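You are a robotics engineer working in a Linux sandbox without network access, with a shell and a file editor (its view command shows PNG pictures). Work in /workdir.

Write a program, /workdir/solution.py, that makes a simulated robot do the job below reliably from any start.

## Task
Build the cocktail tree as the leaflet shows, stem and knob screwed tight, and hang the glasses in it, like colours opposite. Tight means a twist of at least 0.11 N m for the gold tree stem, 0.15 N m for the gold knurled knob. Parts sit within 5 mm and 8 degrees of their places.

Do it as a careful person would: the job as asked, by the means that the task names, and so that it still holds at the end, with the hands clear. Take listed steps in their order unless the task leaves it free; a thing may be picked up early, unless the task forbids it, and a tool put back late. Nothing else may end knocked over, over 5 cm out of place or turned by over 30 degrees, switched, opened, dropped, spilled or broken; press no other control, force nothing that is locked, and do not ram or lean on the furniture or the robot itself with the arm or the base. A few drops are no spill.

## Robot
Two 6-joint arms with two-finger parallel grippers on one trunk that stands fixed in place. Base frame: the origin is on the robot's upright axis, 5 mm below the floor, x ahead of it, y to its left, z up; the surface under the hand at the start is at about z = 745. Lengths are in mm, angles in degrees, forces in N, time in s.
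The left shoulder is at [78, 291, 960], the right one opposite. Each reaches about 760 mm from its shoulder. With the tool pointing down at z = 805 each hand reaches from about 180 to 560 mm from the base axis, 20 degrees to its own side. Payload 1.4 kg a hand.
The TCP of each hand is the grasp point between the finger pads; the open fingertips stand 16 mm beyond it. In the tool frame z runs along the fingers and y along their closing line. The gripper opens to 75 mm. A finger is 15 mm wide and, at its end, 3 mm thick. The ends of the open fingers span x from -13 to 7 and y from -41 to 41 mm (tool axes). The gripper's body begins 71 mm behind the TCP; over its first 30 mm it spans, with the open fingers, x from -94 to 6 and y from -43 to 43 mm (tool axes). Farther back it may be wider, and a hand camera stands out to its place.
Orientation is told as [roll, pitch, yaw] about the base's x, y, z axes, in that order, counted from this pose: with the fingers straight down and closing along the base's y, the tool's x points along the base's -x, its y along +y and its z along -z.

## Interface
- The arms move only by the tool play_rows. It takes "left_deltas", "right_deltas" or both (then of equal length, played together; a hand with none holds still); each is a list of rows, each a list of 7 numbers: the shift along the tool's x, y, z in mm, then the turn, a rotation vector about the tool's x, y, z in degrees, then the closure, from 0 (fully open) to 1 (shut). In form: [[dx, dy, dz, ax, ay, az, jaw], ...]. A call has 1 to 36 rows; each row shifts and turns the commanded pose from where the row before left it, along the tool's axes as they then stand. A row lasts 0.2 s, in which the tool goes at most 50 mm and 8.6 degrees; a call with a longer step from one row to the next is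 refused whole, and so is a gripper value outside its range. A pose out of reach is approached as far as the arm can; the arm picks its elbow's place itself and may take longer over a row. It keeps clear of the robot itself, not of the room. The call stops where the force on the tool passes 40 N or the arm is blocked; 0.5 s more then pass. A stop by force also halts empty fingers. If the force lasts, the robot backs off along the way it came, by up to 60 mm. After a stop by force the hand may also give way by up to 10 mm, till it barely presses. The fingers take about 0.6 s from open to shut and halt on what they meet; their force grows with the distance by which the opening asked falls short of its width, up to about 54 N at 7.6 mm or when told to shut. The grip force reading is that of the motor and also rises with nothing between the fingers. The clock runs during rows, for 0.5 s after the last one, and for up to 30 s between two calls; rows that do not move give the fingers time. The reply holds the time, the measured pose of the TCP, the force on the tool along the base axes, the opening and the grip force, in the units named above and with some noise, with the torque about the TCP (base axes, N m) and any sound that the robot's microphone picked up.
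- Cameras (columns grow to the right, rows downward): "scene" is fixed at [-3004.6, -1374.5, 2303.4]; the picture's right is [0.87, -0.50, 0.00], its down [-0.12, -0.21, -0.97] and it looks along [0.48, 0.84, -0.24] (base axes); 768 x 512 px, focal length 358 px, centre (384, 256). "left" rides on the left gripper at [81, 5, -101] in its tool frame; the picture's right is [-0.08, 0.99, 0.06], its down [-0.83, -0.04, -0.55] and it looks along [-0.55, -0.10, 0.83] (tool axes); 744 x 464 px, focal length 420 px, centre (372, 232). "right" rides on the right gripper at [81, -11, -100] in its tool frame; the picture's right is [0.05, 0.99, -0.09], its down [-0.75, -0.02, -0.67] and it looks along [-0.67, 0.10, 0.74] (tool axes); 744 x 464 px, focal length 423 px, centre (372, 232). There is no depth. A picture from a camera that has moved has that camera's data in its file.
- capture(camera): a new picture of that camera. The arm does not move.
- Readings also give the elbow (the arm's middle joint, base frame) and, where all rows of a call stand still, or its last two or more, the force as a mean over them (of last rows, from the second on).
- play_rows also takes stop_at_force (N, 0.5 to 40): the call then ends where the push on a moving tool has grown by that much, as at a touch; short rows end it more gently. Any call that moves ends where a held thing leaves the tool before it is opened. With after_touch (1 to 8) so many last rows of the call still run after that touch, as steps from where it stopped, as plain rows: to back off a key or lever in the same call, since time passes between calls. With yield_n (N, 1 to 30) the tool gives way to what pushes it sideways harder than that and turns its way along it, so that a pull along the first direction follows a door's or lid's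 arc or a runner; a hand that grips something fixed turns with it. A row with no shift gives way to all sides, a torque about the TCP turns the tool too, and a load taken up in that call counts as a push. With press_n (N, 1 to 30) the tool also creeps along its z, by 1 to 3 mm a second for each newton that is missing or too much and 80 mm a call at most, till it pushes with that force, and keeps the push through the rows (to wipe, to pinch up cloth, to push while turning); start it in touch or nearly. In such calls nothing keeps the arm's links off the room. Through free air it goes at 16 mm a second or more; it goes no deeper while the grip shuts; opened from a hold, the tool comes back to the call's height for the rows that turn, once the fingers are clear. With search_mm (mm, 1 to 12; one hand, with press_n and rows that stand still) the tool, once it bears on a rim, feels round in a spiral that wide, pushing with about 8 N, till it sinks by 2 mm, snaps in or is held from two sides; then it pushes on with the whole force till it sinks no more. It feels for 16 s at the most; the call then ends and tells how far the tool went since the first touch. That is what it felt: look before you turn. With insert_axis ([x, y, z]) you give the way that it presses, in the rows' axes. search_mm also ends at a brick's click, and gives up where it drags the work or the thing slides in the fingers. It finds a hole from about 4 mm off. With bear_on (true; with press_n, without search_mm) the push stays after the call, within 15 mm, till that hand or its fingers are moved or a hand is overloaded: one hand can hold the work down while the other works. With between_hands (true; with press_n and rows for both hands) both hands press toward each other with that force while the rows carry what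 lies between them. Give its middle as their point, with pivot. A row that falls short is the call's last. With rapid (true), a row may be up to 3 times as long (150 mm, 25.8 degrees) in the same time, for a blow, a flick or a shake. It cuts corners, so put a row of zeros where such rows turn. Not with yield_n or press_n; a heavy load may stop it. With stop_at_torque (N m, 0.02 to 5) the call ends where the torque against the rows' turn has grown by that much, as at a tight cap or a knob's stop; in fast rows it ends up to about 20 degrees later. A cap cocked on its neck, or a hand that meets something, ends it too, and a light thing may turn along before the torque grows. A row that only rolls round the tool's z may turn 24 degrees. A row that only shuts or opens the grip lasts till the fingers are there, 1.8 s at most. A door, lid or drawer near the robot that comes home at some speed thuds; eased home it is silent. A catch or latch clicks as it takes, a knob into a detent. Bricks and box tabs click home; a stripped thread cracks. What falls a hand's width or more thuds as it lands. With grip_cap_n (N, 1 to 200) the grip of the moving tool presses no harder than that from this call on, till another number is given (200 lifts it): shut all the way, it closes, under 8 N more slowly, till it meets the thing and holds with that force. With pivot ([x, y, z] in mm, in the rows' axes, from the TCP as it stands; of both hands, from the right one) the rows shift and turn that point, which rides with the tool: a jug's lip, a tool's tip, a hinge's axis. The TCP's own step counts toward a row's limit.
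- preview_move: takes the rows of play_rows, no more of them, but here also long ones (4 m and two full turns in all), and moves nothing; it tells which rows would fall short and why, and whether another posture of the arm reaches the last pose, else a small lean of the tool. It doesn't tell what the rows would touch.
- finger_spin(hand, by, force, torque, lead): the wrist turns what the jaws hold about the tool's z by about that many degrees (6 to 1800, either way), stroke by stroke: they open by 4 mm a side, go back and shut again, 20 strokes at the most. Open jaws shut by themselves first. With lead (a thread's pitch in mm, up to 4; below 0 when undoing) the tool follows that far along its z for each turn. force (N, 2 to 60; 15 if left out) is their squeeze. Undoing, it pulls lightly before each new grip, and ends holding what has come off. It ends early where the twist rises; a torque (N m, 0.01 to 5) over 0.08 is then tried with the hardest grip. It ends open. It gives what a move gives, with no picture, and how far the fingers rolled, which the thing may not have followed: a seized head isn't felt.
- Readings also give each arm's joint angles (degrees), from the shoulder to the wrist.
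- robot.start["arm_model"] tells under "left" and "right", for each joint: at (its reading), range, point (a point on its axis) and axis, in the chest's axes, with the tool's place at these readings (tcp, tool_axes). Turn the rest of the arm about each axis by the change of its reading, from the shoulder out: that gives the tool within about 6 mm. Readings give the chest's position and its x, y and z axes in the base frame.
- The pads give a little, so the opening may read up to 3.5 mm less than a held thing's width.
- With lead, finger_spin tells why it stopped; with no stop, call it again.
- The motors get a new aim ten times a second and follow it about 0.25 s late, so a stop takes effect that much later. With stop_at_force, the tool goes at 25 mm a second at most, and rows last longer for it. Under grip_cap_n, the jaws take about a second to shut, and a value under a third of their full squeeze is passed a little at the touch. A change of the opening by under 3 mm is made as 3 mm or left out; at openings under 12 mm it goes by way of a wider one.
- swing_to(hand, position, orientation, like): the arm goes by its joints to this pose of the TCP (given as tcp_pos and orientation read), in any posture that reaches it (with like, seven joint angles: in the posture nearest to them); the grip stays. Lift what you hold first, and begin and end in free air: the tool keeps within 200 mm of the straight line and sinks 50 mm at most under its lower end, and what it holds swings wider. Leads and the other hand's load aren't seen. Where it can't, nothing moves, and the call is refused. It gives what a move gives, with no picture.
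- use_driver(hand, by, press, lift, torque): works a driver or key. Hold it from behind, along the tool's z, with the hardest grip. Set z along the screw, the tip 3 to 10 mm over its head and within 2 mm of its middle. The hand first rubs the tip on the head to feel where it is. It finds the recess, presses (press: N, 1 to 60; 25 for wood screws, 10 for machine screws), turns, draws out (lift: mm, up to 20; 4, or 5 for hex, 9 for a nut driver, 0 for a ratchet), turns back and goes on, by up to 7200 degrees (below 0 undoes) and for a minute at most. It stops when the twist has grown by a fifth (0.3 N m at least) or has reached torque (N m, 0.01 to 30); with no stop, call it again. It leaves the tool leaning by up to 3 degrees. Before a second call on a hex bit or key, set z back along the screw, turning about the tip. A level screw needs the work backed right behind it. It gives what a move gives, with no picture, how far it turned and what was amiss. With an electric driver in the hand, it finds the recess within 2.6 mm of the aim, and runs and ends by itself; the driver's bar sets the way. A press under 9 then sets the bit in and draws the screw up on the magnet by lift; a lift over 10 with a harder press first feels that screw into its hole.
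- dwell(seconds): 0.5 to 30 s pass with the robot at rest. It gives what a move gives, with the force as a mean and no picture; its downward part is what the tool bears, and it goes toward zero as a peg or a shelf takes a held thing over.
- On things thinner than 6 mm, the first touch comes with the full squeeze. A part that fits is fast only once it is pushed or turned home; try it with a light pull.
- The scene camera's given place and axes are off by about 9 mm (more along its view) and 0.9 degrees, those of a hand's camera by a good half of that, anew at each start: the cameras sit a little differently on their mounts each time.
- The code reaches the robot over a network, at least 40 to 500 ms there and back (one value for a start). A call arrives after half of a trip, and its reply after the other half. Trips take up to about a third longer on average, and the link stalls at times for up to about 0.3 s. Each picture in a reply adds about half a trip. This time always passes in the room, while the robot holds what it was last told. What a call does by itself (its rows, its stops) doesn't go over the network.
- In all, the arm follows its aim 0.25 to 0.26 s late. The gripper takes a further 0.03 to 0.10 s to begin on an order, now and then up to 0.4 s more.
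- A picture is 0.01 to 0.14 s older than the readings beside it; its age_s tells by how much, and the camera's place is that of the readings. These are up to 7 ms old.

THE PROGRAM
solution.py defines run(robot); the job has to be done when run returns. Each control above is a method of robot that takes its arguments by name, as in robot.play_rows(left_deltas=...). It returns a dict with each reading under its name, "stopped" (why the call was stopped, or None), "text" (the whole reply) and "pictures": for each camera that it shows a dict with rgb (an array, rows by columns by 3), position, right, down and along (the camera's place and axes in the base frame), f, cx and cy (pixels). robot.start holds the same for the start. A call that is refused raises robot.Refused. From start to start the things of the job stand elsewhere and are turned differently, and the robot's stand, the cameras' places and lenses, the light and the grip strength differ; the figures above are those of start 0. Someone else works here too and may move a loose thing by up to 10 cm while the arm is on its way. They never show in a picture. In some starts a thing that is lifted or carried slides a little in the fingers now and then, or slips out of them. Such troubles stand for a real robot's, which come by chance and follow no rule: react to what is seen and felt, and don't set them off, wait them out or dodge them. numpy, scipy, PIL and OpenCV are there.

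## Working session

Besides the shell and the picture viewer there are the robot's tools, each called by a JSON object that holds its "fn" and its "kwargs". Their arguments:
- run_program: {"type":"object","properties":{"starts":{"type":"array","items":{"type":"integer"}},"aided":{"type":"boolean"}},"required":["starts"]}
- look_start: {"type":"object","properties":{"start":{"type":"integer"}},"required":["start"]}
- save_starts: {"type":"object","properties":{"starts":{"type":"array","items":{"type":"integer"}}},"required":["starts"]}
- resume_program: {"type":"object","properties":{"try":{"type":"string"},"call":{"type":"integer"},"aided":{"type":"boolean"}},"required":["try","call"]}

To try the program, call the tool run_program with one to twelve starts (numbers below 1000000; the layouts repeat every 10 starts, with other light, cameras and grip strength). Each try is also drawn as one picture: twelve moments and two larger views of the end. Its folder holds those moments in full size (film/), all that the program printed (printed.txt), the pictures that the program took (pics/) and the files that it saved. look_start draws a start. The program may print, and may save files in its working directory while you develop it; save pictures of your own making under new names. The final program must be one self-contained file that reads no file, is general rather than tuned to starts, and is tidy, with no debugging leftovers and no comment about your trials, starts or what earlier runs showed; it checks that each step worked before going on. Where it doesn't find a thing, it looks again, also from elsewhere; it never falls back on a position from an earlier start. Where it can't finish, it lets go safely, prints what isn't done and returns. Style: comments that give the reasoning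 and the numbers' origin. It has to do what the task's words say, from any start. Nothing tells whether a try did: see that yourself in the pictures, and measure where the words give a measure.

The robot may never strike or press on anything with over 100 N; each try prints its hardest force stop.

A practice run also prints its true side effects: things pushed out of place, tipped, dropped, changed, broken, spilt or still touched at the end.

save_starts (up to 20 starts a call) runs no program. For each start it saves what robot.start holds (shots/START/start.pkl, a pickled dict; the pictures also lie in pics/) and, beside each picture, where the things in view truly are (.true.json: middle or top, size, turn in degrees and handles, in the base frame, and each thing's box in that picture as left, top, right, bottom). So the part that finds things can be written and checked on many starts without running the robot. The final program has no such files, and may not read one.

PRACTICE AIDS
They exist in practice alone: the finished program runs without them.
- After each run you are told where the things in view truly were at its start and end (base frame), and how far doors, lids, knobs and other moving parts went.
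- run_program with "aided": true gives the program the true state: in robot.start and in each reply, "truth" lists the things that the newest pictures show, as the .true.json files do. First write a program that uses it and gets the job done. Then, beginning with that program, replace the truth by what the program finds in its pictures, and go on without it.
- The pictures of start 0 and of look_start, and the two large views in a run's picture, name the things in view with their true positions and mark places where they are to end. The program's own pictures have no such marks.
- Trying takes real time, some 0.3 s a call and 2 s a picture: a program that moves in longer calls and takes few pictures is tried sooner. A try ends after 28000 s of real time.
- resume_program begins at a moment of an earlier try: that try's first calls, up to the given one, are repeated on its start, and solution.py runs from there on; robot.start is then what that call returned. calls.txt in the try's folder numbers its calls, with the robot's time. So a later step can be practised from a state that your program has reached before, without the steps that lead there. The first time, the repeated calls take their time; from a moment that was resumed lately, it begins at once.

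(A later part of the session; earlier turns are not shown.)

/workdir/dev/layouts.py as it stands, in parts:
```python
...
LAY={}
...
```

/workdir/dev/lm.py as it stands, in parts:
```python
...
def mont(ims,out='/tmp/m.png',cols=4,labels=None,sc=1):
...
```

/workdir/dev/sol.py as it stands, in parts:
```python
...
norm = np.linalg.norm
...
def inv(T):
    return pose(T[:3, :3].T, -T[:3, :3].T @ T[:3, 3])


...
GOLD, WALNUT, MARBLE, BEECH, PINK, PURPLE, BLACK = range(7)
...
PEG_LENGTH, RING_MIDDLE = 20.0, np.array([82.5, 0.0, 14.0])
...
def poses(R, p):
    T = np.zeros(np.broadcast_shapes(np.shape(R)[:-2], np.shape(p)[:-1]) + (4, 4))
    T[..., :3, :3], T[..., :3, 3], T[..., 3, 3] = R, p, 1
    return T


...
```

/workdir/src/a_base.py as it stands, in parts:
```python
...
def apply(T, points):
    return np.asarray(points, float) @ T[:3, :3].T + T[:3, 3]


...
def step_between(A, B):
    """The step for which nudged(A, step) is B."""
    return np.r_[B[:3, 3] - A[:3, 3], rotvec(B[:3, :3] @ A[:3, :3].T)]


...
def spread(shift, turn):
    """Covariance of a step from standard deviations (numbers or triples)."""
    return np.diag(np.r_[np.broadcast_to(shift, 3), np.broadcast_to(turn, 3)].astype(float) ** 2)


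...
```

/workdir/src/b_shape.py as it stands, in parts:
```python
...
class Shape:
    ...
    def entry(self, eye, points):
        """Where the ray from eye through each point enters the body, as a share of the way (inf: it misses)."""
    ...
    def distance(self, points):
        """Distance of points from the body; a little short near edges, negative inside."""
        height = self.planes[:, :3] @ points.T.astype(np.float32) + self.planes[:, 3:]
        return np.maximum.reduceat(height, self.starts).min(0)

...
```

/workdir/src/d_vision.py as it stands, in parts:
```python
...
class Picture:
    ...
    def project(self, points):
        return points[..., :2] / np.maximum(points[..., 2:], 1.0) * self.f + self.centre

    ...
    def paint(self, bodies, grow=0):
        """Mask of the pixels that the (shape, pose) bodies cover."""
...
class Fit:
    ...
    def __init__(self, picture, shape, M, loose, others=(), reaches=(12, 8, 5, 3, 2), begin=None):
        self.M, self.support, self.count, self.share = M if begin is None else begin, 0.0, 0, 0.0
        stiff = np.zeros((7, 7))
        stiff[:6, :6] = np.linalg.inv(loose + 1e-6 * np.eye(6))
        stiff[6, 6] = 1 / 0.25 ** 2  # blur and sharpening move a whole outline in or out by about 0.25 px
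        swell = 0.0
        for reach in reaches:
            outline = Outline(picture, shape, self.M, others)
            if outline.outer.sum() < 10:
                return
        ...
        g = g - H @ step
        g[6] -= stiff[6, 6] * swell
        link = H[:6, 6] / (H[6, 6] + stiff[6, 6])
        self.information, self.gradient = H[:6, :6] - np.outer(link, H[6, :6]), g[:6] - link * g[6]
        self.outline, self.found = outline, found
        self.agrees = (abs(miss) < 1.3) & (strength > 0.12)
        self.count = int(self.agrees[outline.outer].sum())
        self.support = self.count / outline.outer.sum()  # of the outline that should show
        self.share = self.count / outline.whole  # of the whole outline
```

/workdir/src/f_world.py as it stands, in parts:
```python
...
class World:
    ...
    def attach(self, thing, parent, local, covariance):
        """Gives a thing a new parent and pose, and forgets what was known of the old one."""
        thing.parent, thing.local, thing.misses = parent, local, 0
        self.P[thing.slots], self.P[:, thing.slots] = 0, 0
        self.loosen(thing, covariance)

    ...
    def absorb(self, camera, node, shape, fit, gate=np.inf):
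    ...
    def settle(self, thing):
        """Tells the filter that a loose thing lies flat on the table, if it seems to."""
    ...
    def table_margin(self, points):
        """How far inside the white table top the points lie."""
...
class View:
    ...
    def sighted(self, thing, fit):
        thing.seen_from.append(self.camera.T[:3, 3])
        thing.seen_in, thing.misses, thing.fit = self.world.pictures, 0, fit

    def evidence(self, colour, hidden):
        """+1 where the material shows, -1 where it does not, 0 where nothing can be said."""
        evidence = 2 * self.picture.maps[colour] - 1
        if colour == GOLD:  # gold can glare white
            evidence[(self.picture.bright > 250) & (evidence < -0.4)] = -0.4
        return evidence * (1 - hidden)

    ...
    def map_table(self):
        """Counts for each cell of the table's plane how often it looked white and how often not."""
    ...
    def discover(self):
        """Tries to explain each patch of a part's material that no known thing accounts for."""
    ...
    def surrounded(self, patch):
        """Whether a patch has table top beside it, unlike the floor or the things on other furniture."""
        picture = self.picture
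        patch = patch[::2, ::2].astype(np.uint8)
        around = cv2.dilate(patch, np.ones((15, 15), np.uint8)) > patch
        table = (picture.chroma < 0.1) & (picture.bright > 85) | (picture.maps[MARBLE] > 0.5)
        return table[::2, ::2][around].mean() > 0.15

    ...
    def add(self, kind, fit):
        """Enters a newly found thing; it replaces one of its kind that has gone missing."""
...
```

```bash
cd /workdir; cat src/f_world.py
```

```text
# ======================================================================================================
# The world: one Kalman filter over both arms' errors, the cameras' mounts and the things' poses
# ======================================================================================================

PLATE = Shape().add_piece(box((-80, 152), (-440, 440), (800, 885)), BLACK)  # carries the arms; from pictures
MAP_CELL, MAP_X, MAP_Y = 10, np.arange(0, 1200, 10), np.arange(-1200, 1200, 10)


class Thing:
    """Something with an estimated pose `local` in its parent: the table, a hand or another thing."""

    def __init__(self, kind, parent, local):
        self.kind, self.parent, self.local = kind, parent, local
        self.seen_from, self.seen_in, self.misses, self.fit = [], -1, 0, None

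    @property
    def T(self):
        return self.local if self.parent is None else self.parent.T @ self.local

    @property
    def middle(self):
        return apply(self.T, self.kind.shape.middle)

    @property
    def confirmed(self):
        """Seen at one place from two sides, which a figure on the leaflet would not be."""
        return len(self.seen_from) > 1 and norm(np.ptp(self.seen_from, axis=0)) > 60

    def locate(self, size):
        above, J = (np.eye(4), np.zeros((6, size))) if self.parent is None else self.parent.locate(size)
        T = above @ self.local
        J = step_map(np.eye(3), T[:3, 3] - above[:3, 3]) @ J
        J[:, self.slots] += step_map(above)
        return T, J

    def correct(self, step):
        self.local = nudged(self.local, step)


class World:
    def __init__(self, arms):
        self.arms, self.nodes, self.things, self.P, self.pictures = arms, [], [], np.zeros((0, 0)), 0
        self.table = self.enter(Thing(None, None, pose(p=(0, 0, 742))), spread((0, 0, 10), 0))
        for arm in arms:
            self.enter(arm, np.diag(np.r_[ERROR_SPREAD, [0.5] * 3, [0.15] * 3] ** 2))
            arm.camera = self.enter(Thing(None, arm, arm.told_mount), spread(5, 0.35))
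        self.white, self.not_white = np.zeros((2, len(MAP_X), len(MAP_Y)))

    # ---- the filter

    def enter(self, node, covariance):
        node.slots = len(self.P) + np.arange(len(covariance))
        self.P = np.pad(self.P, (0, len(covariance)))
        self.nodes.append(node)
        self.loosen(node, covariance)
        return node

    def loosen(self, node, covariance):
        self.P[np.ix_(node.slots, node.slots)] += covariance

    def attach(self, thing, parent, local, covariance):
        """Gives a thing a new parent and pose, and forgets what was known of the old one."""
        thing.parent, thing.local, thing.misses = parent, local, 0
        self.P[thing.slots], self.P[:, thing.slots] = 0, 0
        self.loosen(thing, covariance)

    def forget(self, thing):
        self.P = np.delete(np.delete(self.P, thing.slots, 0), thing.slots, 1)
        self.things.remove(thing)
        self.nodes.remove(thing)
        for node in self.nodes:
            node.slots = node.slots - 6 * (node.slots > thing.slots[0])

    def update(self, H, miss, noise, gate=np.inf):
        """Kalman update for `miss + H @ step = 0`; refused if the miss is too unlikely."""
        S = H @ self.P @ H.T + noise
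        if miss @ np.linalg.solve(S, miss) > gate:
            return False
        gain = np.linalg.solve(S, H @ self.P).T
        self.P -= gain @ S @ gain.T
        self.P = (self.P + self.P.T) / 2
        for node in self.nodes:
            node.correct(-gain[node.slots] @ miss)
        return True

    def relative(self, viewer, node):
        """A node's pose in another's frame, and its derivative by the state."""
        (C, by_viewer), (T, J) = viewer.locate(len(self.P)), node.locate(len(self.P))
        return inv(C) @ T, step_map(C[:3, :3].T) @ (J - step_map(np.eye(3), T[:3, 3] - C[:3, 3]) @ by_viewer)

    def absorb(self, camera, node, shape, fit, gate=np.inf):
        M, J = self.relative(camera, node)
        step = step_between(fit.M, M)
        if shape.is_round:  # a turn about its own axis does not show
            step[3:] = rotvec(swing(fit.M[:3, 2], M[:3, 2]))
            J[3:] -= np.outer(M[:3, 2], M[:3, 2] @ J[3:])
        strength, axes = np.linalg.eigh(fit.information)
        root, axes = np.sqrt(strength[strength > 1e-4]), axes[:, strength > 1e-4].T
        A = axes * root[:, None]
        # The shapes are only so exact, least of all the glasses with their refracted outlines.
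        inexact = (3.0 if shape.colours[0] in (PINK, PURPLE) else 1.0) ** 2 * spread(0.12, 0.2)
        inexact[:3, :3] += np.outer(M[:3, 3], M[:3, 3]) * inexact[0, 0] / 30 ** 2
        return self.update(A @ J, A @ step - axes @ fit.gradient / root, np.eye(len(A)) + A @ inexact @ A.T, gate)

    def settle(self, thing):
        """Tells the filter that a loose thing lies flat on the table, if it seems to."""
        for R, height in thing.kind.rests[:1 if thing.kind is BRANCH else None]:
            up = thing.local[:3, :3] @ R[2]
            if thing.kind.shape.is_round and abs(R[2, 2]) < 0.5:
                axis = thing.local[:3, 2]
                rows, miss = [np.r_[0, 0, 0, unit(np.cross(axis, Z))]], [(axis[2] - R[2, 2]) / DEG]
            else:
                rows, miss = [*np.eye(6)[3:5]], [*rotvec(swing(Z, up))[:2]]
            H = np.zeros((len(rows) + 1, len(self.P)))
            H[:, thing.slots] = [np.eye(6)[2], *rows]
            if self.update(H, np.r_[thing.local[2, 3] - height, miss], np.diag([0.3] + [0.2] * len(rows)) ** 2, 14):
                return True
        return False

    # ---- what is known

    @property
    def height(self):
        return self.table.local[2, 3]

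    def loose(self, *kinds):
        return [t for t in self.things if t.parent is self.table and t.confirmed and (not kinds or t.kind in kinds)]

    def table_margin(self, points):
        """How far inside the white table top the points lie."""
        top = cv2.morphologyEx((self.white > self.not_white).astype(np.uint8), cv2.MORPH_OPEN, np.ones((3, 3)))
        count, labels, stats, _ = cv2.connectedComponentsWithStats(top)
        if count < 2:
            return np.zeros(len(points))
        cells = np.argwhere(labels == 1 + stats[1:, cv2.CC_STAT_AREA].argmax())
        edges = ConvexHull(np.c_[MAP_X[cells[:, 0]], MAP_Y[cells[:, 1]]]).equations
        return -(np.asarray(points)[:, :2] @ edges[:, :2].T + edges[:, 2]).max(1)

    # ---- taking in a picture

    def see(self, arm, data):
        self.pictures += 1
        arm.read = camera_pose(data) @ inv(arm.told_mount)  # the same reading, with more digits
        # What the error model leaves over (about 0.5 mm and 0.15 degrees) is remembered only for nearby postures.
        q = arm.joints(arm.read)
        memory, wobble = np.exp(-0.05 - norm(q - arm.pictured_at) / 50), arm.slots[-6:]
        arm.wobble, arm.pictured_at = arm.wobble * memory, q
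        self.P[wobble] *= memory
        self.P[:, wobble] *= memory
        self.P[np.ix_(wobble, wobble)] += (1 - memory ** 2) * spread(0.6, 0.15)
        view = View(self, arm, Picture(data, arm.whites))
        view.fit_fingers()
        order = sorted(self.things, key=lambda t: (t is not arm.held, not t.confirmed, KINDS.index(t.kind)))
        # A thing that does not fit at first gets a second chance once the others have pinned the camera down.
        for thing in [t for t in order if view.track(t, False) is False]:
            if view.track(thing, True) is False:
                thing.misses += 1
        view.map_table()
        view.discover()
        for thing in list(self.things):
            if thing.parent is self.table and thing.kind is not FOOT and thing.misses > (2 if thing.confirmed else 0):
                self.forget(thing)
        return view


class View:
    """The work on one picture."""

    def __init__(self, world, arm, picture):
        self.world, self.arm, self.picture, self.camera = world, arm, picture, arm.camera
        self.hand = hand_shape(round(arm.opening, 1))
        self.robot = [(PLATE, np.eye(4))] + [b for a in world.arms if a is not arm for b in a.bodies()]

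    def bodies(self, things):
        back = inv(self.camera.T)
        return [(self.hand, inv(self.camera.local))] + [(shape, back @ T) for shape, T in self.robot + [
            (t.kind.shape, t.T) for t in things]]

    def others(self, thing=None):
        return self.bodies([t for t in self.world.things if t is not thing and (t.misses == 0 or t.parent is not self.world.table)])

    def fit_fingers(self):
        """The fingers in the picture tell where the camera really sits on the hand."""
        if self.arm.held is None and len(self.camera.seen_from) < 8:
            M, J = self.world.relative(self.camera, self.arm)
            reaches = (5, 3, 2) if self.camera.seen_from else (45, 25, 12, 6, 3, 2)
            fit = Fit(self.picture, self.hand, M, J @ self.world.P @ J.T + spread(0.5, 0.1), reaches=reaches)
            if fit.support > 0.6 and self.world.absorb(self.camera, self.arm, self.hand, fit, 40):
                self.camera.seen_from.append(self.camera.T[:3, 3])

    def convincing(self, kind, fit, least):
        """Whether enough of a fitted outline is there, and filled with the right material."""
        if fit.support < least or fit.count < 14:
            return False
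        outline = fit.outline
        pixels = (outline.pixels - 2.5 * outline.normal)[outline.outer & (outline.colour == kind.colour)]
        return len(pixels) < 10 or sample(self.picture.maps[kind.colour], pixels[None]).mean() > 0.3

    def track(self, thing, may_have_moved):
        """Looks for a known thing where it should be. True: found. False: missing. None: out of sight."""
        world, picture, kind = self.world, self.picture, thing.kind
        M, J = world.relative(self.camera, thing)
        middle, radius = apply(M, kind.shape.middle), kind.shape.radius
        if middle[2] < 30 or norm(middle) > 900 or not picture.inside(picture.project(middle), -picture.f * radius / middle[2]):
            return None
        others = self.others(thing)
        outline = Outline(picture, kind.shape, M, others)
        showing = outline.outer.sum() / outline.whole
        if outline.outer.sum() < 20 or showing < 0.15:
            return None
        known = J @ world.P @ J.T
        at_middle = step_map(np.eye(3), middle - M[:3, 3])
        sideways = np.cross(unit(middle), np.eye(3)) @ at_middle[:3]
        blur = np.sqrt(np.trace(sideways @ known @ sideways.T)) * picture.f / middle[2]  # in pixels
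        from_middle = np.linalg.inv(at_middle)
        slack = from_middle @ (spread(8, 10) if may_have_moved else spread(1, 1.5)) @ from_middle.T
        begins = [M]
        if blur > 5 or may_have_moved:
            begins.append(self.slide(kind, M, others, 3 * blur + 25 * may_have_moved * picture.f / middle[2]))
        reaches = (20, 12, 8, 5, 3, 2) if may_have_moved else (10, 6, 4, 3, 2)
        fit = max((Fit(picture, kind.shape, M, 4 * known + slack, others, reaches, b) for b in begins),
                  key=lambda f: f.count * f.support)
        found = self.convincing(kind, fit, 0.55 if may_have_moved or blur > 5 else 0.42)
        found &= fit.share > (0.25 if blur > 5 else 0.08)
        if found and not world.absorb(self.camera, thing, kind.shape, fit, 30):
            found = may_have_moved and fit.share > 0.25 and thing.confirmed and self.follow(thing, fit)
        if not found:
            return False if showing > 0.45 and norm(middle) < 650 or thing.parent is not world.table else None
        self.sighted(thing, fit)
        return True

    def follow(self, thing, fit):
        """Takes in the fit of a thing that has moved: by a slide over the table if that explains it."""
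        world = self.world
        moves = [spread(8, 10)]
        if thing.parent is world.table:
            moves = [spread((15, 15, 0), (0, 0, 15))] + moves * (thing.kind is not FOOT)
        for move in moves:
            world.loosen(thing, move)
            if world.absorb(self.camera, thing, thing.kind.shape, fit, 30):
                return True
            world.loosen(thing, -move)
        return False

    def sighted(self, thing, fit):
        thing.seen_from.append(self.camera.T[:3, 3])
        thing.seen_in, thing.misses, thing.fit = self.world.pictures, 0, fit

    def evidence(self, colour, hidden):
        """+1 where the material shows, -1 where it does not, 0 where nothing can be said."""
        evidence = 2 * self.picture.maps[colour] - 1
        if colour == GOLD:  # gold can glare white
            evidence[(self.picture.bright > 250) & (evidence < -0.4)] = -0.4
        return evidence * (1 - hidden)

    def match(self, kind, stack, evidence, around, reach):
        """Slides the silhouette of each pose in a stack over the evidence; returns the scores and shifted poses."""
        picture = self.picture
        middles = stack[:, :3, :3] @ kind.shape.middle + stack[:, :3, 3]
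        cell = max(1.0, kind.cell * picture.f / middles[0, 2])
        points = kind.bulk @ stack[:, :3, :3].transpose(0, 2, 1) + stack[:, None, :3, 3]
        cells = np.rint((picture.project(points) - picture.project(middles)[:, None]) / cell).astype(int)
        half, steps = min(int(abs(cells).max()), 90), int(reach / cell) + 1
        corner = around - cell * (half + steps)
        patch = cv2.warpAffine(evidence, np.c_[np.eye(2) * cell, corner], (2 * (half + steps) + 1,) * 2,
                               flags=cv2.INTER_LINEAR | cv2.WARP_INVERSE_MAP)
        up = self.camera.T[2, :3]
        scores, moved = [], []
        for M, middle, at in zip(stack, middles, np.clip(cells, -half, half) + half):
            template = np.zeros((2 * half + 1,) * 2, np.float32)
            template[at[:, 1], at[:, 0]] = 1
            _, score, _, where = cv2.minMaxLoc(cv2.matchTemplate(patch, template, cv2.TM_CCORR))
            ray = picture.rays(around + (np.array(where) - steps) * cell)
            steep = max(unit(ray) @ up, unit(middle) @ up) < -0.3  # then keep the height, else the distance
            scores.append(score * cell ** 2)
            moved.append(shifted(M, ray * ((middle @ up) / (ray @ up) if steep else middle[2]) - middle))
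        return np.array(scores), moved

    def slide(self, kind, M, others, reach):
        near = norm(apply(M, kind.shape.middle)) + 10
        hidden = self.picture.paint([(shape, N) for shape, N in others if shape.colours[0] in (BLACK, kind.colour)
                                     or shape.radius < 80 and norm(apply(N, shape.middle)) < near])
        around = self.picture.project(apply(M, kind.shape.middle))
        return self.match(kind, M[None], self.evidence(kind.colour, hidden), around, min(reach, 120))[1][0]

    def map_table(self):
        """Counts for each cell of the table's plane how often it looked white and how often not."""
        picture, world = self.picture, self.world
        grid = np.stack([*np.meshgrid(MAP_X, MAP_Y, indexing="ij"), np.full(world.white.shape, world.height)], -1)
        points = apply(inv(self.camera.T), grid)
        pixels = picture.project(points)
        shows = picture.inside(pixels, 2) & (points[..., 2] > 50) & (norm(points, axis=-1) < 2.5 * (
            self.camera.T[2, 3] - world.height)) & (sample(picture.paint(self.others(), 6), pixels) == 0)
        white = (sample(picture.chroma, pixels) < 0.09) & (sample(picture.bright, pixels) > 0.45 * np.percentile(
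            picture.bright[::8, ::8], 90))
        world.white += shows & white
        world.not_white += shows & ~white

    def on_plane(self, pixel, height):
        C = self.camera.T
        ray = C[:3, :3] @ self.picture.rays(pixel)
        return C[:3, 3] + ray * (self.world.height + height - C[2, 3]) / min(ray[2], -1e-3)

    def discover(self):
        """Tries to explain each patch of a part's material that no known thing accounts for."""
        picture = self.picture
        for colour in (MARBLE, BEECH, PINK, PURPLE, WALNUT, GOLD):
            kinds, tried = [k for k in KINDS if k.colour == colour], np.zeros(picture.bright.shape, np.uint8)
            least = {MARBLE: 5000, BEECH: 4000, GOLD: 300}.get(colour, 1100)  # mm2: about a third of a silhouette
            hidden = None
            for _ in range(10):
                if hidden is None:
                    others = self.others()
                    hidden = picture.paint([b for b in others if b[0].colours[0] in (BLACK, colour)
                                            or b[0].radius < 85], 3)
                free = (picture.maps[colour] > 0.5).astype(np.uint8) & ~hidden & ~tried
                free = cv2.morphologyEx(cv2.medianBlur(free, 3), cv2.MORPH_CLOSE, np.ones((5, 5), np.uint8))
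                _, labels, stats, centres = cv2.connectedComponentsWithStats(free)
                patches = []
                for label in np.flatnonzero(stats[1:, cv2.CC_STAT_AREA] > 80) + 1:
                    at = self.on_plane(centres[label], 15)
                    depth = apply(inv(self.camera.T), at)[2]
                    area = stats[label, cv2.CC_STAT_AREA] * (depth / picture.f) ** 2
                    boss = any(t.kind is FOOT and norm((t.T[:3, 3] - self.on_plane(centres[label], BOSS_TOP))[:2]) < 15
                               for t in self.world.things) and colour == GOLD
                    if least < area < 35 * least and depth < 850 and not boss and self.surrounded(labels == label):
                        patches.append((area, label))
                if not patches:
                    break
                label = max(patches)[1]
                kind, fit = self.identify(kinds, stats[label], self.evidence(colour, hidden), others)
                if fit and self.add(kind, fit):
                    hidden = None
                else:
                    tried |= labels == label

    def surrounded(self, patch):
        """Whether a patch has table top beside it, unlike the floor or the things on other furniture."""
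        picture = self.picture
        patch = patch[::2, ::2].astype(np.uint8)
        around = cv2.dilate(patch, np.ones((15, 15), np.uint8)) > patch
        table = (picture.chroma < 0.1) & (picture.bright > 85) | (picture.maps[MARBLE] > 0.5)
        return table[::2, ::2][around].mean() > 0.15

    def identify(self, kinds, stats, evidence, others):
        """Tries every resting pose of the kinds on a patch; returns the kind and fit that explain it best."""
        around, back = stats[:2] + stats[2:4] / 2, inv(self.camera.T)
        best = (0, None, None)
        for kind in kinds:
            stack = []
            for R, height in kind.rests:
                upright = R[2, 2] > 0.99
                period = 1 if upright and kind.shape.is_round else kind.period if upright else 360
                for yaw in range(0, period, 12 if kind.shape.radius > 50 else 18):
                    turned = rot(yaw * Z) @ R
                    middle = turned @ kind.shape.middle
                    stack.append(back @ pose(turned, self.on_plane(around, height + middle[2]) - middle))
            reach = max(stats[2:4].max() / 2, 0.6 * kind.shape.radius * self.picture.f / stack[0][2, 3])
            scores, moved = self.match(kind, np.array(stack), evidence, around, reach)
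            for index in np.argsort(-scores)[:8 if kind is BRANCH else 3]:
                if scores[index] < 0.12 * min(stats[cv2.CC_STAT_AREA], 3000):
                    break
                M = moved[index]
                about = step_map(back, M[:3, 3] - apply(M, kind.shape.middle))
                tilt = 12 if kind is BRANCH else 4
                loose = about @ spread(12, (tilt, tilt, 15)) @ about.T
                fit = Fit(self.picture, kind.shape, M, loose, others, (14, 9, 6, 4, 3, 2))
                if self.convincing(kind, fit, 0.55 if kind in GLASSES else 0.66) and fit.share > 0.38:
                    merit = fit.count * kind.shape.spacing * fit.support ** 2
                    best = max(best, (merit, kind, fit), key=lambda entry: entry[0])
        return best[1:]

    def add(self, kind, fit):
        """Enters a newly found thing; it replaces one of its kind that has gone missing."""
        world = self.world
        local = inv(world.table.T) @ self.camera.T @ fit.M
        same = [t for t in world.things if t.kind is kind]
        gone = [t for t in same if t.parent is world.table and t.seen_in < world.pictures and (t.misses or kind is FOOT)]
        thing = min(gone, key=lambda t: norm(t.local[:3, 3] - local[:3, 3]), default=None)
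        if thing is None or thing.confirmed and norm(thing.local[:3, 3] - local[:3, 3]) > 160:
            if kind is FOOT and same:
                return False
            thing = world.enter(Thing(kind, world.table, local), np.zeros((6, 6)))
            world.things.append(thing)
        world.attach(thing, world.table, local, spread(40, 20))
        world.absorb(self.camera, thing, kind.shape, fit)
        world.settle(thing)
        self.sighted(thing, fit)
        return True
```

```bash
cd /workdir/dev; cat drv.py replay.py dbg.py lm.py layouts.py build.py; cat ../solution.py | head -60
```

```text
from kin0 import *
import time
np.set_printoptions(precision=1,suppress=True,linewidth=200)
HP=np.array([[7,41,16],[-13,41,16],[7,-41,16],[-13,-41,16],[-94,50,-71],[-94,-50,-71],[6,50,-71],[6,-50,-71],[105,30,-90],[105,-30,-90],[60,30,-90],[60,-30,-90],[110,0,-130]])
class Drv:
    def __init__(s,robot):
        s.robot=robot; s.r=robot.start
        st=robot.start if 'arm_model' in robot.start else pickle.load(open('/workdir/shots/0/start.pkl','rb'))
        s.K={h:Kin(st,h) for h in ('left','right')}
        s.cmd={h:read_pose(s.r,h) for h in s.K}; s.jaw={h:0 for h in s.K}
        s.C={h:inv(read_pose(s.r,h))@cam_pose(s.r['pictures'][h]) for h in s.K if h in s.r['pictures']}
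        s.log=[]; s.truth=robot.start.get('truth')
    def rows(s,h,Ts,jaw=None):
        out=[]; T=s.cmd[h]
        if jaw is not None: s.jaw[h]=jaw
        for U in Ts:
            D=inv(T)@U; out.append([*map(float,D[:3,3]),*map(float,logr(D[:3,:3])),s.jaw[h]]); T=U
        return out
    def play(s,h,Ts,jaw=None,**k):
        for i in range(0,len(Ts),36):
            s.r=s.robot.play_rows(**{h+'_deltas':s.rows(h,Ts[i:i+36],jaw)},**k); s.cmd[h]=Ts[i:i+36][-1]
            if s.r['stopped']:
                print('STOP',s.r['stopped']); s.cmd[h]=read_pose(s.r,h); break
        return s.r
    def linepath(s,A,B,mm=30,dg=8):
        w=logr(A[:3,:3].T@B[:3,:3]); d=B[:3,3]-A[:3,3]
        n=int(max(1,np.ceil(np.linalg.norm(d)/mm),np.ceil(np.linalg.norm(w)/dg)))
        return [mk(A[:3,:3]@rv(w*t),A[:3,3]+d*t) for t in np.arange(1,n+1)/n]
    def line(s,h,T,mm=30,dg=8,**k): return s.play(h,s.linepath(s.cmd[h],T,mm,dg),**k)
    def jpath(s,h,T):
        K=s.K[h]; a=K.ik(s.cmd[h]); b=K.ik(T)
        for n in range(1,100):
            Ts=[s.cmd[h]]+[K.fk(a+(b-a)*t) for t in np.arange(1,n)/n]+[T]
            if all(np.linalg.norm(A[:3,3]-B[:3,3])<40 and np.linalg.norm(logr(A[:3,:3].T@B[:3,:3]))<8.3 for A,B in zip(Ts,Ts[1:])): return Ts[1:]
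    def go(s,h,T): return s.play(h,s.jpath(h,T))
    def pose(s,h): return read_pose(s.r,h)
    def cap(s,h,tag='',settle=True):
        if settle: s.r=s.robot.dwell(seconds=0.5)
        c=s.robot.capture(camera=h)
        s.truth=c.get('truth')
        s.log.append(dict(h=h,tag=tag,r={k:v for k,v in s.r.items() if k not in('pictures','text')},pic=c['pictures'][h],truth=s.truth))
        return s.log[-1]
    def save(s): pickle.dump(dict(start=s.robot.start,log=s.log),open('log.pkl','wb'))
def pts(T): return HP@T[:3,:3].T+T[:3,3]
import sol as S, sys, pickle, time, glob, numpy as np
from sol import *
from lm import mont
from dbg import overlay
import layouts
np.set_printoptions(precision=1,suppress=True,linewidth=200)
for r in sys.argv[1:]:
    D=pickle.load(open(r+'/log.pkl','rb')); s=int(r.split('start')[1]); t0=time.time()
    arms={h:Arm(h,D['start']) for h in('left','right')}; w=World(list(arms.values())); ims=[]
    for h in arms: ims.append(overlay(S,w.see(arms[h],D['start']['pictures'][h])))
    for l in D['log']:
        for a in arms.values(): a.note(l['r'])
        ims.append(overlay(S,w.see(arms[l['h']],l['pic'])))
    TR=layouts.world(s); P=[];Q=[];out=[];extra=[]
    for t in w.things:
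        c=[(norm(p-t.middle[:2]),i) for i,(n,p,*_) in enumerate(TR) if all(k in n for k in t.kind.name.split()) and ('rest' in n)==(t.kind is REST)]
        if min(c)[0]<35: P.append(t.middle[:2]);Q.append(TR[min(c)[1]][1]); out.append((t,min(c)[1]))
        else: extra.append(f'{t.kind.name}{t.middle.round(0)}{"CONF" if t.confirmed else ""}')
    P=np.array(P);Q=np.array(Q);d=P-Q; pc=Q-Q.mean(0); a=(pc[:,0]*d[:,1]-pc[:,1]*d[:,0]).sum()/(pc**2).sum(); e=d-d.mean(0)-a*pc[:,::-1]*[-1,1]
    print(s,f'{time.time()-t0:.0f}s z{w.height-layouts.foot(s)["foot_top_z"][0]:.1f}',d.mean(0),f'{a/DEG:.1f}',' '.join(f'{t.kind.name[:2]}{len(t.seen_from)}{"" if t.confirmed else "?"}:{norm(x):.1f}'+(f'/T{angle_between(t.T[:3,2],Z)-TR[i][3]:.0f}' if abs(angle_between(t.T[:3,2],Z)-TR[i][3])>2 else '') for (t,i),x in zip(out,e)),'MISSING',[(TR[i][0],TR[i][1].round(0)) for i in range(len(TR)) if i not in [j for _,j in out]],'EXTRA',extra)
    pickle.dump(ims,open(f'/tmp/ims{s}.pkl','wb'))
import cv2, numpy as np
def overlay(S,view,sc=1):
    pic=view.picture; im=pic.rgb.copy(); w=view.world
    if sc!=1: im=cv2.resize(im,None,fx=sc,fy=sc)
    for t in w.things:
        if t.seen_in==w.pictures:
            f=t.fit; o=f.outline; cols=[(0,255,0) if a else (255,0,0) if b else (0,0,255) for a,b in zip(f.agrees,o.outer)]; txt=f'{t.kind.name[:4]} {f.support:.2f}'
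        else:
            M=S.inv(view.camera.T)@t.T
            if M[2,3]<30: continue
            o=S.Outline(pic,t.kind.shape,M,view.others(t)); cols=[(0,200,255)]*len(o.pixels); txt=f'{t.kind.name[:4]} m{t.misses}'
        for p,c in zip(o.pixels,cols): cv2.circle(im,tuple(((p+.5)*sc*4-2).astype(int).tolist()),3,c,-1,shift=2)
        if len(o.pixels): cv2.putText(im,txt,tuple(((o.pixels.min(0)+[0,8])*sc).astype(int).tolist()),0,.42,(255,0,255) if t.confirmed else (0,110,255))
    return im
import pickle,cv2,numpy as np,sys
def mont(ims,out='/tmp/m.png',cols=4,labels=None,sc=1):
    o=[]
    for k,im in enumerate(ims):
        im=np.ascontiguousarray(im[:,:,::-1] if im.ndim==3 else np.dstack([im]*3))
        if sc!=1: im=cv2.resize(im,None,fx=sc,fy=sc,interpolation=cv2.INTER_CUBIC if sc>1 else cv2.INTER_AREA)
        cv2.putText(im,str(labels[k] if labels is not None else k),(3,14),0,.5,(0,0,255)); o.append(im)
    h=max(i.shape[0] for i in o); w=max(i.shape[1] for i in o); rows=(len(o)+cols-1)//cols
    M=np.zeros((rows*h,min(cols,len(o))*w,3),np.uint8)
    for k,i in enumerate(o): M[(k//cols)*h:(k//cols)*h+i.shape[0],(k%cols)*w:(k%cols)*w+i.shape[1]]=i
    cv2.imwrite(out,M)
import json,glob,numpy as np,pickle
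def things(s):
    seen={}
    for c in ['left','right','scene']:
        for t in json.load(open(f'/workdir/shots/{s}/pics/000_{c}.true.json'))['things']: seen[(t['name'],tuple(t['centre']))]=t
    return list(seen.values())
def R(a): a=np.radians(a); return np.array([[np.cos(a),-np.sin(a)],[np.sin(a),np.cos(a)]])
def foot(s): return [t for t in things(s) if 'foot' in t['name']][0]
S=sorted(int(p.split('/')[-1]) for p in glob.glob('/workdir/shots/*'))
LAY={}
for s in S:
    try: f=foot(s)
    except IndexError: continue
    for t in things(s):
        p=R(-f['yaw'])@(np.array(t['centre'][:2])-f['centre'][:2]); l=LAY.setdefault(s%10,[])
        if not any(n==t['name'] and np.linalg.norm(p-q)<30 for n,q,*_ in l): l.append((t['name'],p,t['yaw']-f['yaw'],t['tilt'],t['centre'][2]-f['foot_top_z'][0]))
def world(s):
    f=foot(s); return [(n,R(f['yaw'])@p+f['centre'][:2],y+f['yaw'],t,z) for n,p,y,t,z in LAY[s%10] if any(k in n for k in('tree','knob','hub','cordial','rest'))]
if __name__=='__main__':
  for s in S:
    try: W=world(s)
    except IndexError: print(s,'no foot'); continue
    d=lambda p:int(min(np.hypot(p[0]-60,p[1]-y) for y in(300,-300)))
    far=sorted([(d(p),n.split()[-1][:2]) for n,p,*_ in W if 'rest' not in n and 'foot' not in n])[::-1]; f=foot(s)
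    print(s,[int(x) for x in f['centre'][:2]],d(f['centre']),'rot',int(f['yaw']-foot(s%10)['yaw']),'minx',int(min(w[1][0] for w in W)),' '.join(f'{n}{x}' for x,n in far if x>660 or x==far[0][0]))
import glob,sys
src=''.join(open(f).read() for f in sorted(glob.glob('/workdir/src/[a-z]_*.py'))).rstrip()+'\n'
open('/workdir/dev/sol.py','w').write(src)
if len(sys.argv)>1:
    extra='' if sys.argv[1]=='final' else ''.join('\n\n'+open(f).read() for f in sys.argv[1:])
    open('/workdir/solution.py','w').write(src+extra)
import sys; sys.path.insert(0,'/workdir/dev')
from drv import *
def run(robot):
    D=Drv(robot)
    S={'left':1,'right':-1}
    for h,s in S.items(): D.go(h,mk(from_rpy([0,0,0]),[300,s*330,1010]))
    for h,s in S.items():
        for x,y,z,yaw,j in ((300,330,1010,0,.95),(300,330,1010,50,.95),(330,200,1000,75,.95),(420,520,950,20,.95),(480,300,950,0,.95),(450,120,950,-10,.95),(400,200,900,-30,.5),(400,200,900,-40,0),(350,350,1000,-100,.95),(330,300,1010,-60,.95)):
            T=mk(from_rpy([0,0,s*yaw]),[x,s*y,z])
            if not D.K[h].ok(T,1): print('no',x,y,z,yaw); continue
            D.jaw[h]=j; D.go(h,T); D.cap(h,str(j))
    D.save()
```

View /workdir/start0/pics/000_left.png

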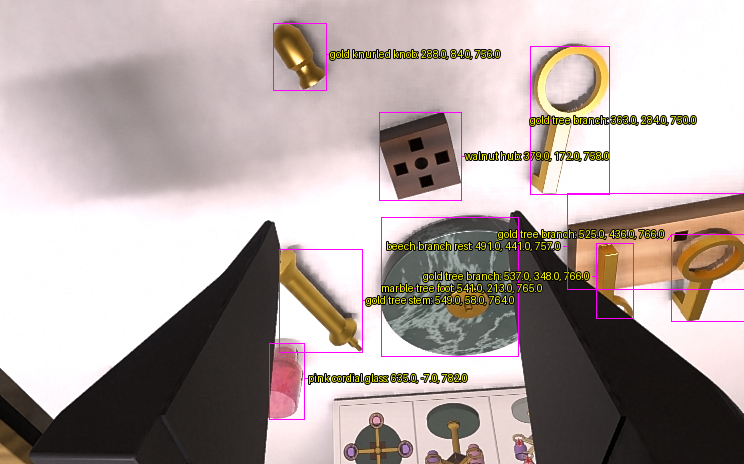

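```bash
cd /workdir/dev; export OPENBLAS_NUM_THREADS=1; python3 build.py; (python3 replay.py ../runs/008_start{0,1,2,13,4} > /tmp/r1.txt &  python3 replay.py ../runs/008_start{5,16,7,8,9} > /tmp/r2.txt; wait); cat /tmp/r1.txt /tmp/r2.txt; python3 -c "
import layouts
for k in range(10): print(k,[(round(t),round(z)) for n,p,y,t,z in layouts.LAY[k] if 'tree branch' in n])"
```

```text
0 16s z0.3 [0.7 4.6] 0.6 fo11:0.5 br9:1.7 pi6:1.1 hu11:0.7 st11:0.7 br6:2.2 br7:1.8 kn9:1.6 pu9:1.5 pu3:1.3 br1?:2.8 pi5:3.1 MISSING [('gold tree branch', array([537., 348.]))] EXTRA ['branch[568. 389. 766.]CONF', 'knob[902. 438. 756.]', 'branch rest[156. -36. 757.]CONF', 'branch rest[ 164. -189.  757.]CONF', 'knob[1003. -838.  756.]']
1 14s z1.5 [7.7 5.4] 0.4 br11:1.3 pi9:1.0 pu10:1.9 st10:0.2 br9:2.2 br8:2.7 br10:1.3 br11:2.0 fo9:0.7 pi6:2.2 pu2:2.1 hu3:2.0 kn7:2.0 MISSING [] EXTRA ['knob[1149.    3.  752.]']
2 18s z2.8 [4.8 2. ] 0.3 br9:2.7 pi6:3.7 pu11:1.5 hu9:2.3 st5:3.1 br9:5.1/T152 kn10:1.3 br11:2.8 fo11:1.0 pi8:2.4 pu10:1.9 br3:3.7 br3:2.4 br1?:2.1 MISSING [] EXTRA ['knob[ 841. -708.  748.]', 'hub[377. 212. 750.]CONF']
13 16s z-0.4 [1.5 9.2] 1.6 br11:2.4 pu7:2.8 st11:1.3 br7:4.5 br10:1.8 br10:2.7 kn10:1.6 fo9:0.9 pi9:2.2 pi2:3.1 hu5:2.6 pu4:2.5 MISSING [('gold tree branch', array([304., -59.]))] EXTRA ['hub[1086. -235.  750.]']
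4 15s z-4.2 [0.8 1.3] -0.5 br4:2.5 br5:3.0 br3:2.9 pi6:2.5 pi8:4.6 pu7:3.8 pu8:3.1 hu9:2.0 st8:1.6 fo8:0.5 br1?:4.3 br1?:4.5 kn10:1.8 MISSING [] EXTRA ['hub[499. 414. 756.]CONF', 'knob[ 1071. -1047.   754.]', 'hub[ 459. -417.  771.]']
5 16s z1.3 [8.6 4. ] 0.1 br8:2.8 br2:3.9 kn4:1.1 br8:2.7 pu9:2.3 pu10:0.8 st9:3.0 fo9:1.0 hu5:2.1 br7:2.5 br2:2.7 pi6:2.2 pi3:3.8 MISSING [] EXTRA ['knob[  938. -1011.   751.]', 'hub[ 558. -454.  768.]CONF', 'stem[ 481. -941.  759.]']
16 14s z3.4 [-5.7  8.9] 0.9 fo10:0.7 br7:1.7 pi11:3.0 pu9:2.3 hu12:2.5 st11:0.8 br4:1.7 kn10:1.9 br7:8.3/T153 pu9:3.2 pi7:2.6 br2:1.5 br5:1.7 br4:1.5 MISSING [] EXTRA ['branch rest[148. 779. 750.]', 'knob[1038. -833.  746.]', 'branch rest[128.  30. 749.]']
7 17s z0.3 [  6.2 -12. ] -1.0 pu11:2.0 hu13:0.8 br6:2.7 br10:0.6 br7:0.7 pu9:1.6 st8:2.9 br2:6.1/T3 kn8:0.9 fo6:0.9 pi3:1.6 br6:2.3 pi4:2.9 MISSING [] EXTRA ['knob[727.  37. 755.]']
8 19s z1.9 [ 4.  -1.9] -0.2 fo12:0.3 br9:2.6 pi7:2.1 pu10:1.6 br4:3.7 br9:2.3 br8:2.6 st8:4.5 kn7:1.9 pi9:3.5 pu8:2.1 hu7:2.3 br8:2.7 MISSING [] EXTRA ['hub[399. 467. 747.]CONF', 'knob[1193.  374.  745.]', 'knob[1107. -898.  745.]', 'branch[869.  87. 715.]']
9 24s z2.1 [ 6.5 -5.4] -0.9 br11:2.0 pu9:1.5 st11:2.0 fo9:0.8 pi8:2.7 pi8:2.9 pu11:1.9 hu10:1.8 br11:1.2 br8:2.5 kn8:1.3 br5:4.3 br2?:2.9 MISSING [] EXTRA ['knob[816. -22. 756.]', 'branch[ 834. -159.  730.]', 'knob[1309.   64.  744.]', 'knob[1077. -862.  744.]', 'branch rest[ 683. -514.  738.]', 'branch[488. 435. 750.]', 'knob[1242.  123.  744.]']
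0 [(5, 21), (14, 5), (0, 21), (14, 5)]
1 [(14, 5), (14, 5), (90, 19), (37, 11)]
2 [(0, 21), (14, 5), (14, 5), (14, 5)]
3 [(14, 5), (0, 21), (14, 5), (14, 5)]
4 [(5, 21), (0, 21), (14, 5), (1, 16)]
5 [(14, 5), (14, 5), (14, 5), (14, 5)]
6 [(90, 19), (14, 5), (14, 5), (14, 5)]
7 [(14, 5), (14, 5), (14, 5), (14, 5)]
8 [(0, 21), (14, 5), (14, 5), (6, 21)]
9 [(14, 5), (90, 19), (14, 5), (14, 5)]
```

```bash
cd /workdir/dev; cat > show.py <<'E'
import sys,pickle
from lm import mont
ims=pickle.load(open(f'/tmp/ims{sys.argv[1]}.pkl','rb')); idx=[int(a) for a in sys.argv[2:]] or list(range(len(ims)))
mont([ims[i] for i in idx],cols=4 if len(idx)>6 else 2,labels=idx,sc=0.6 if len(idx)>6 else 1)
E
python3 show.py 0
```

```text
(no output)
```

View /tmp/m.png

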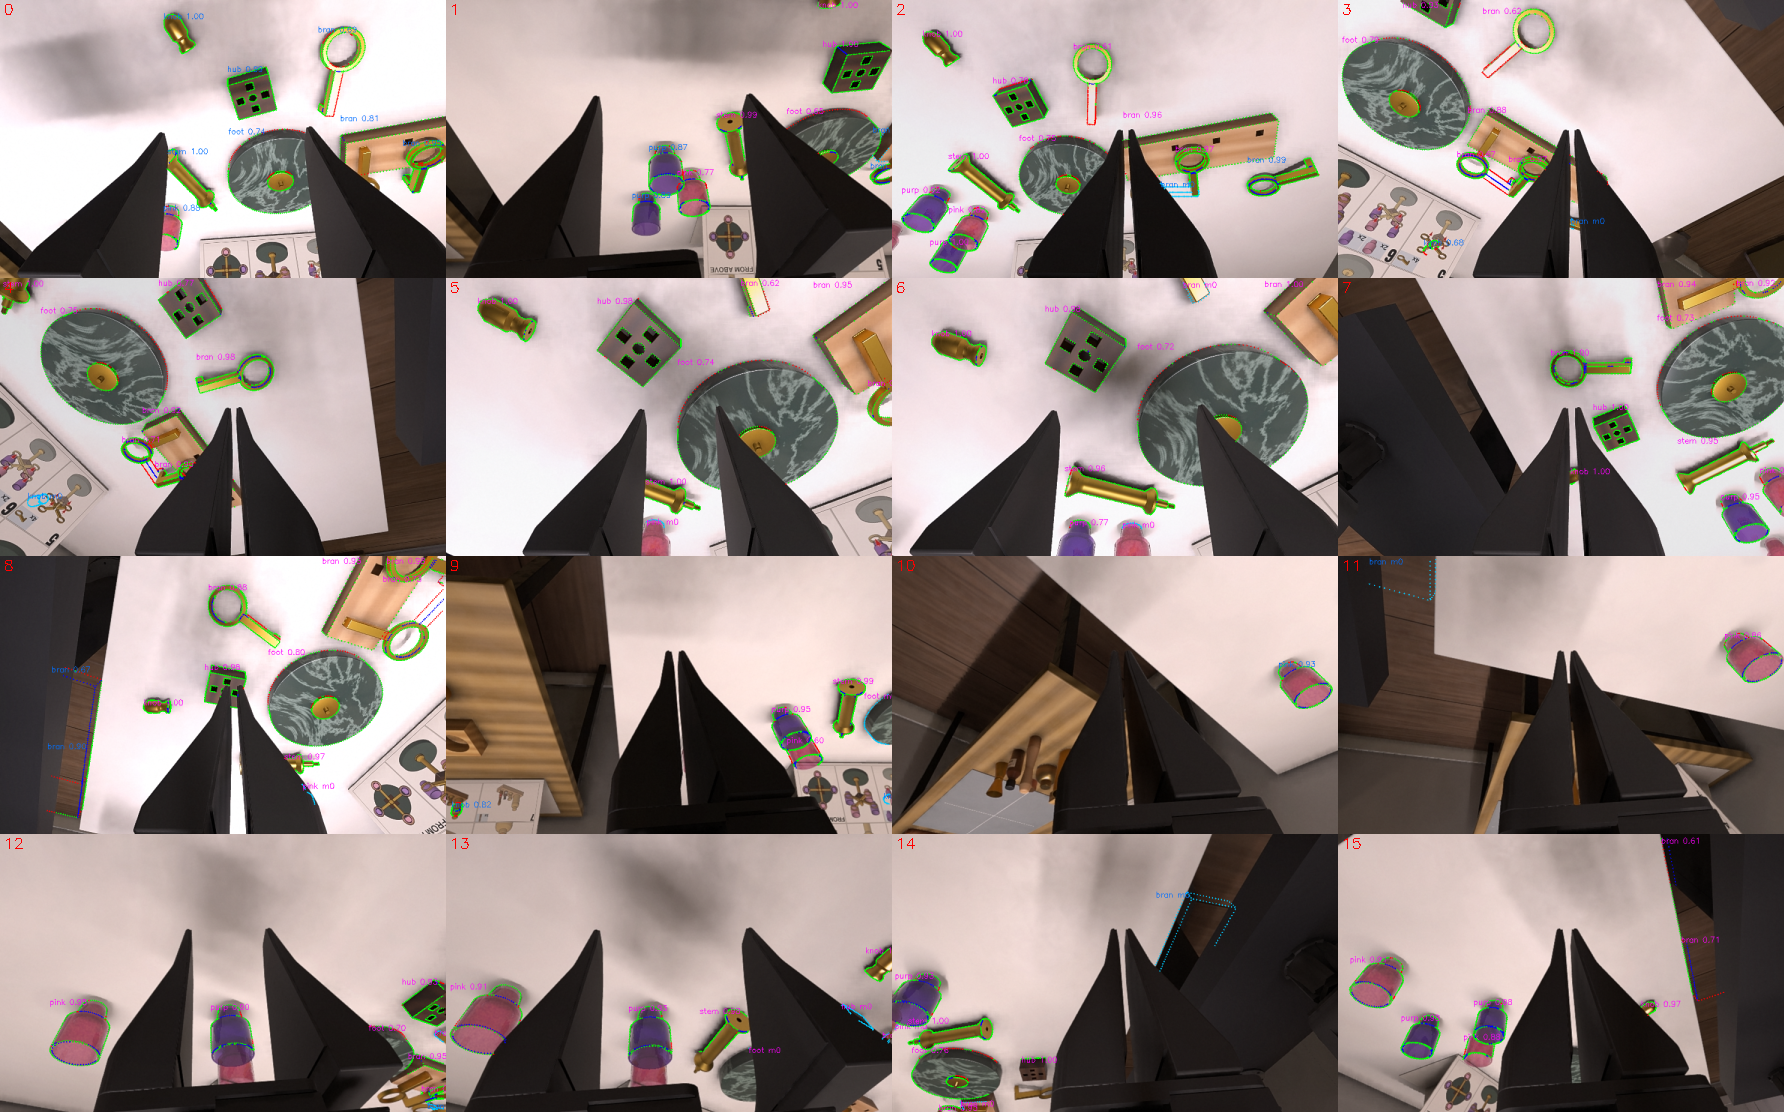

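```bash
cd /workdir/dev; export OPENBLAS_NUM_THREADS=1; python3 - <<'E'
p='/workdir/src/f_world.py'; s=open(p).read()
s=s.replace('''        view.map_table()
        view.discover()
''','''        view.map_table()
        for thing in order:
            if thing.kind is BRANCH and thing.parent is self.table and thing.seen_in == self.pictures:
                view.challenge(thing)
        view.discover()
''')
s=s.replace('''                kind, fit = self.identify(kinds, stats[label], self.evidence(colour, hidden), others)
                if fit and self.add(kind, fit):''','''                corner, size = stats[label, :2], stats[label, 2:4]
                kind, fit = self.identify(kinds, corner + size / 2, size.max() / 2, stats[label, cv2.CC_STAT_AREA],
                                          self.evidence(colour, hidden), others)
                if fit and self.add(kind, fit):''')
s=s.replace('''                    others = self.others()
                    hidden = picture.paint([b for b in others if b[0].colours[0] in (BLACK, colour)
                                            or b[0].radius < 85], 3)
''','''                    others = self.others()
                    hidden = self.explained(colour, others)
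''')
s=s.replace('''                    if least < area < 35 * least and depth < 850 and not boss and self.surrounded(labels == label):
''','''                    if least < area < 35 * least and depth < 850 and not boss and self.surrounded(labels == label) \\
                            and self.world.table_margin([at])[0] > 0:
''')
s=s.replace('''    def identify(self, kinds, stats, evidence, others):
        """Tries every resting pose of the kinds on a patch; returns the kind and fit that explain it best."""
        around, back = stats[:2] + stats[2:4] / 2, inv(self.camera.T)
''','''    def explained(self, colour, bodies):
        """The pixels in which no further thing of that material could show."""
        return self.picture.paint([b for b in bodies if b[0].colours[0] in (BLACK, colour) or b[0].radius < 85], 3)

    def challenge(self, thing):
        """A branch's ring fits whichever way its bar points, so a poor fit has to stand against other poses."""
        old = thing.fit
        if old.support < 0.88 and old.share > 0.35:
            others, around = self.others(thing), self.picture.project(apply(old.M, RING_MIDDLE))
            reach = 45 * self.picture.f / old.M[2, 3]
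            _, fit = self.identify([BRANCH], around, reach, 300, self.evidence(GOLD, self.explained(GOLD, others)), others)
            if fit and fit.merit > 1.2 * old.merit and norm(step_between(old.M, fit.M)[3:]) > 12:
                self.put(thing, fit)

    def identify(self, kinds, around, reach, area, evidence, others):
        """Tries every resting pose of the kinds on a patch; returns the kind and fit that explain it best."""
        back = inv(self.camera.T)
''')
s=s.replace('''            reach = max(stats[2:4].max() / 2, 0.6 * kind.shape.radius * self.picture.f / stack[0][2, 3])
''','''            reach = max(reach, 0.6 * kind.shape.radius * self.picture.f / stack[0][2, 3])
''')
s=s.replace("min(stats[cv2.CC_STAT_AREA], 3000)","min(area, 3000)")
s=s.replace('''                    merit = fit.count * kind.shape.spacing * fit.support ** 2
                    best = max(best, (merit, kind, fit), key=lambda entry: entry[0])
''','''                    upside_down = (self.camera.T @ fit.M)[2, 2] < -0.5  # rare, and much alike from above
                    merit = fit.merit * kind.shape.spacing * (0.85 if upside_down else 1)
                    best = max(best, (merit, kind, fit), key=lambda entry: entry[0])
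''')
s=s.replace('''        same = [t for t in world.things if t.kind is kind]
''','''        for other in world.things:
            if other.seen_in == world.pictures and other.kind.shape.radius >= kind.shape.radius:
                if (other.kind.shape.distance(apply(inv(other.fit.M) @ fit.M, kind.bulk)) < 1).mean() > 0.3:
                    return False  # it is a piece of that other thing
        same = [t for t in world.things if t.kind is kind]
''')
s=s.replace('''        world.attach(thing, world.table, local, spread(40, 20))
        world.absorb(self.camera, thing, kind.shape, fit)
        world.settle(thing)
        self.sighted(thing, fit)
        return True
''','''        self.put(thing, fit)
        return True

    def put(self, thing, fit):
        world = self.world
        world.attach(thing, world.table, inv(world.table.T) @ self.camera.T @ fit.M, spread(40, 20))
        world.absorb(self.camera, thing, thing.kind.shape, fit)
        world.settle(thing)
        self.sighted(thing, fit)
''')
open(p,'w').write(s)
p='/workdir/src/d_vision.py'; s=open(p).read()
s=s.replace("self.M, self.support, self.count, self.share = M if begin is None else begin, 0.0, 0, 0.0","self.M, self.support, self.count, self.share, self.merit = M if begin is None else begin, 0.0, 0, 0.0, 0.0")
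s=s.replace("  # of the whole outline\n","  # of the whole outline\n        self.merit = self.count * self.support ** 2\n")
open(p,'w').write(s)
E
cat > rp.sh <<'E'
cd /workdir/dev; export OPENBLAS_NUM_THREADS=1; python3 build.py; (python3 replay.py ../runs/008_start{0,1,2,13,4} > /tmp/r1.txt &  python3 replay.py ../runs/008_start{5,16,7,8,9} > /tmp/r2.txt; wait); cat /tmp/r1.txt /tmp/r2.txt
E
bash rp.sh
```

```text
0 14s z0.5 [0.9 3.8] 0.5 fo11:0.5 br9:1.5 pi6:1.1 hu11:0.6 st11:0.7 br9:1.6 kn9:1.5 pu9:1.4 pu3:1.2 br1?:2.5 br5:2.0 br3:1.1 pi5:3.2 MISSING [] EXTRA []
1 13s z1.1 [6.5 0.5] -0.4 br11:1.4 pi9:0.9 st10:0.1 br10:1.3 br11:2.0 fo9:0.8 pi6:2.4 pu2:2.7 hu3:2.1 kn7:1.8 br6:2.7 br6:2.2 pu7:1.7 MISSING [] EXTRA []
2 15s z2.7 [4.5 1.3] 0.2 br9:2.6 pi6:3.7 pu11:1.2 hu9:2.2 st5:2.6 br9:1.6 kn10:1.0 br11:3.0 fo11:1.2 pi8:2.1 pu10:1.9 br3:3.7 br3:2.2 MISSING [] EXTRA []
13 16s z-0.4 [1.5 9.2] 1.6 br11:2.4 pu7:2.8 st11:1.3 br7:4.5 br10:1.8 br10:2.7 kn10:1.6 fo9:0.9 pi9:2.2 pi2:3.1 hu5:2.6 pu4:2.5 MISSING [('gold tree branch', array([304., -59.]))] EXTRA ['hub[1086. -235.  750.]']
4 10s z-3.3 [-0.1  1.4] -0.4 br5:2.7 br5:3.1 br3:3.1 pi6:2.2 pi8:4.3 pu7:3.4 pu8:3.0 hu9:1.7 st8:1.8 fo8:0.2 br1?:4.7 kn10:1.4 MISSING [('gold tree branch', array([548., 534.]))] EXTRA []
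5 14s z1.5 [11.2  1. ] -0.2 br8:2.7 kn4:1.0 br8:2.6 fo9:0.9 pu9:1.0 hu5:2.0 br1?:3.9 br7:2.6 br2:2.7 pu8:2.3 pi6:1.9 st7:3.1 pi3:3.6 MISSING [] EXTRA []
16 12s z2.2 [-3.3  4.4] 0.4 fo11:0.4 br7:2.1 pi11:2.2 pu9:1.7 hu12:1.7 st11:0.5 kn10:1.2 pu9:2.1 br4:2.2 pi7:2.2 br2:2.3 br5:1.9 br5:1.9 MISSING [] EXTRA []
7 12s z0.0 [  6.3 -10.6] -1.0 pu11:2.1 hu13:1.1 br6:3.5 br10:1.1 pu9:1.5 st8:2.9 kn8:1.0 fo8:0.7 br5:1.3 br6:2.3 br1?:3.8 pi4:3.1 pi1?:1.7 MISSING [] EXTRA ['knob[727.  39. 755.]']
8 18s z2.2 [ 3.9 -3.3] -0.5 fo13:0.3 br9:2.4 pi7:1.9 pu10:1.4 br9:2.1 br8:2.5 st8:4.2 kn7:1.8 pi9:3.2 pu8:2.0 hu7:2.1 br3:3.1 br8:2.5 MISSING [] EXTRA ['branch[840. 206. 756.]']
9 18s z2.1 [ 6.1 -4.2] -0.7 br11:1.9 pu9:1.4 st11:2.0 fo11:0.8 pu11:1.9 hu10:1.8 br11:1.2 br8:2.3 kn8:1.3 br5:4.2 pi7:2.7 pi7:2.6 br2?:3.2 MISSING [] EXTRA ['branch[ 831. -160.  731.]', 'knob[915.  78. 744.]']
```

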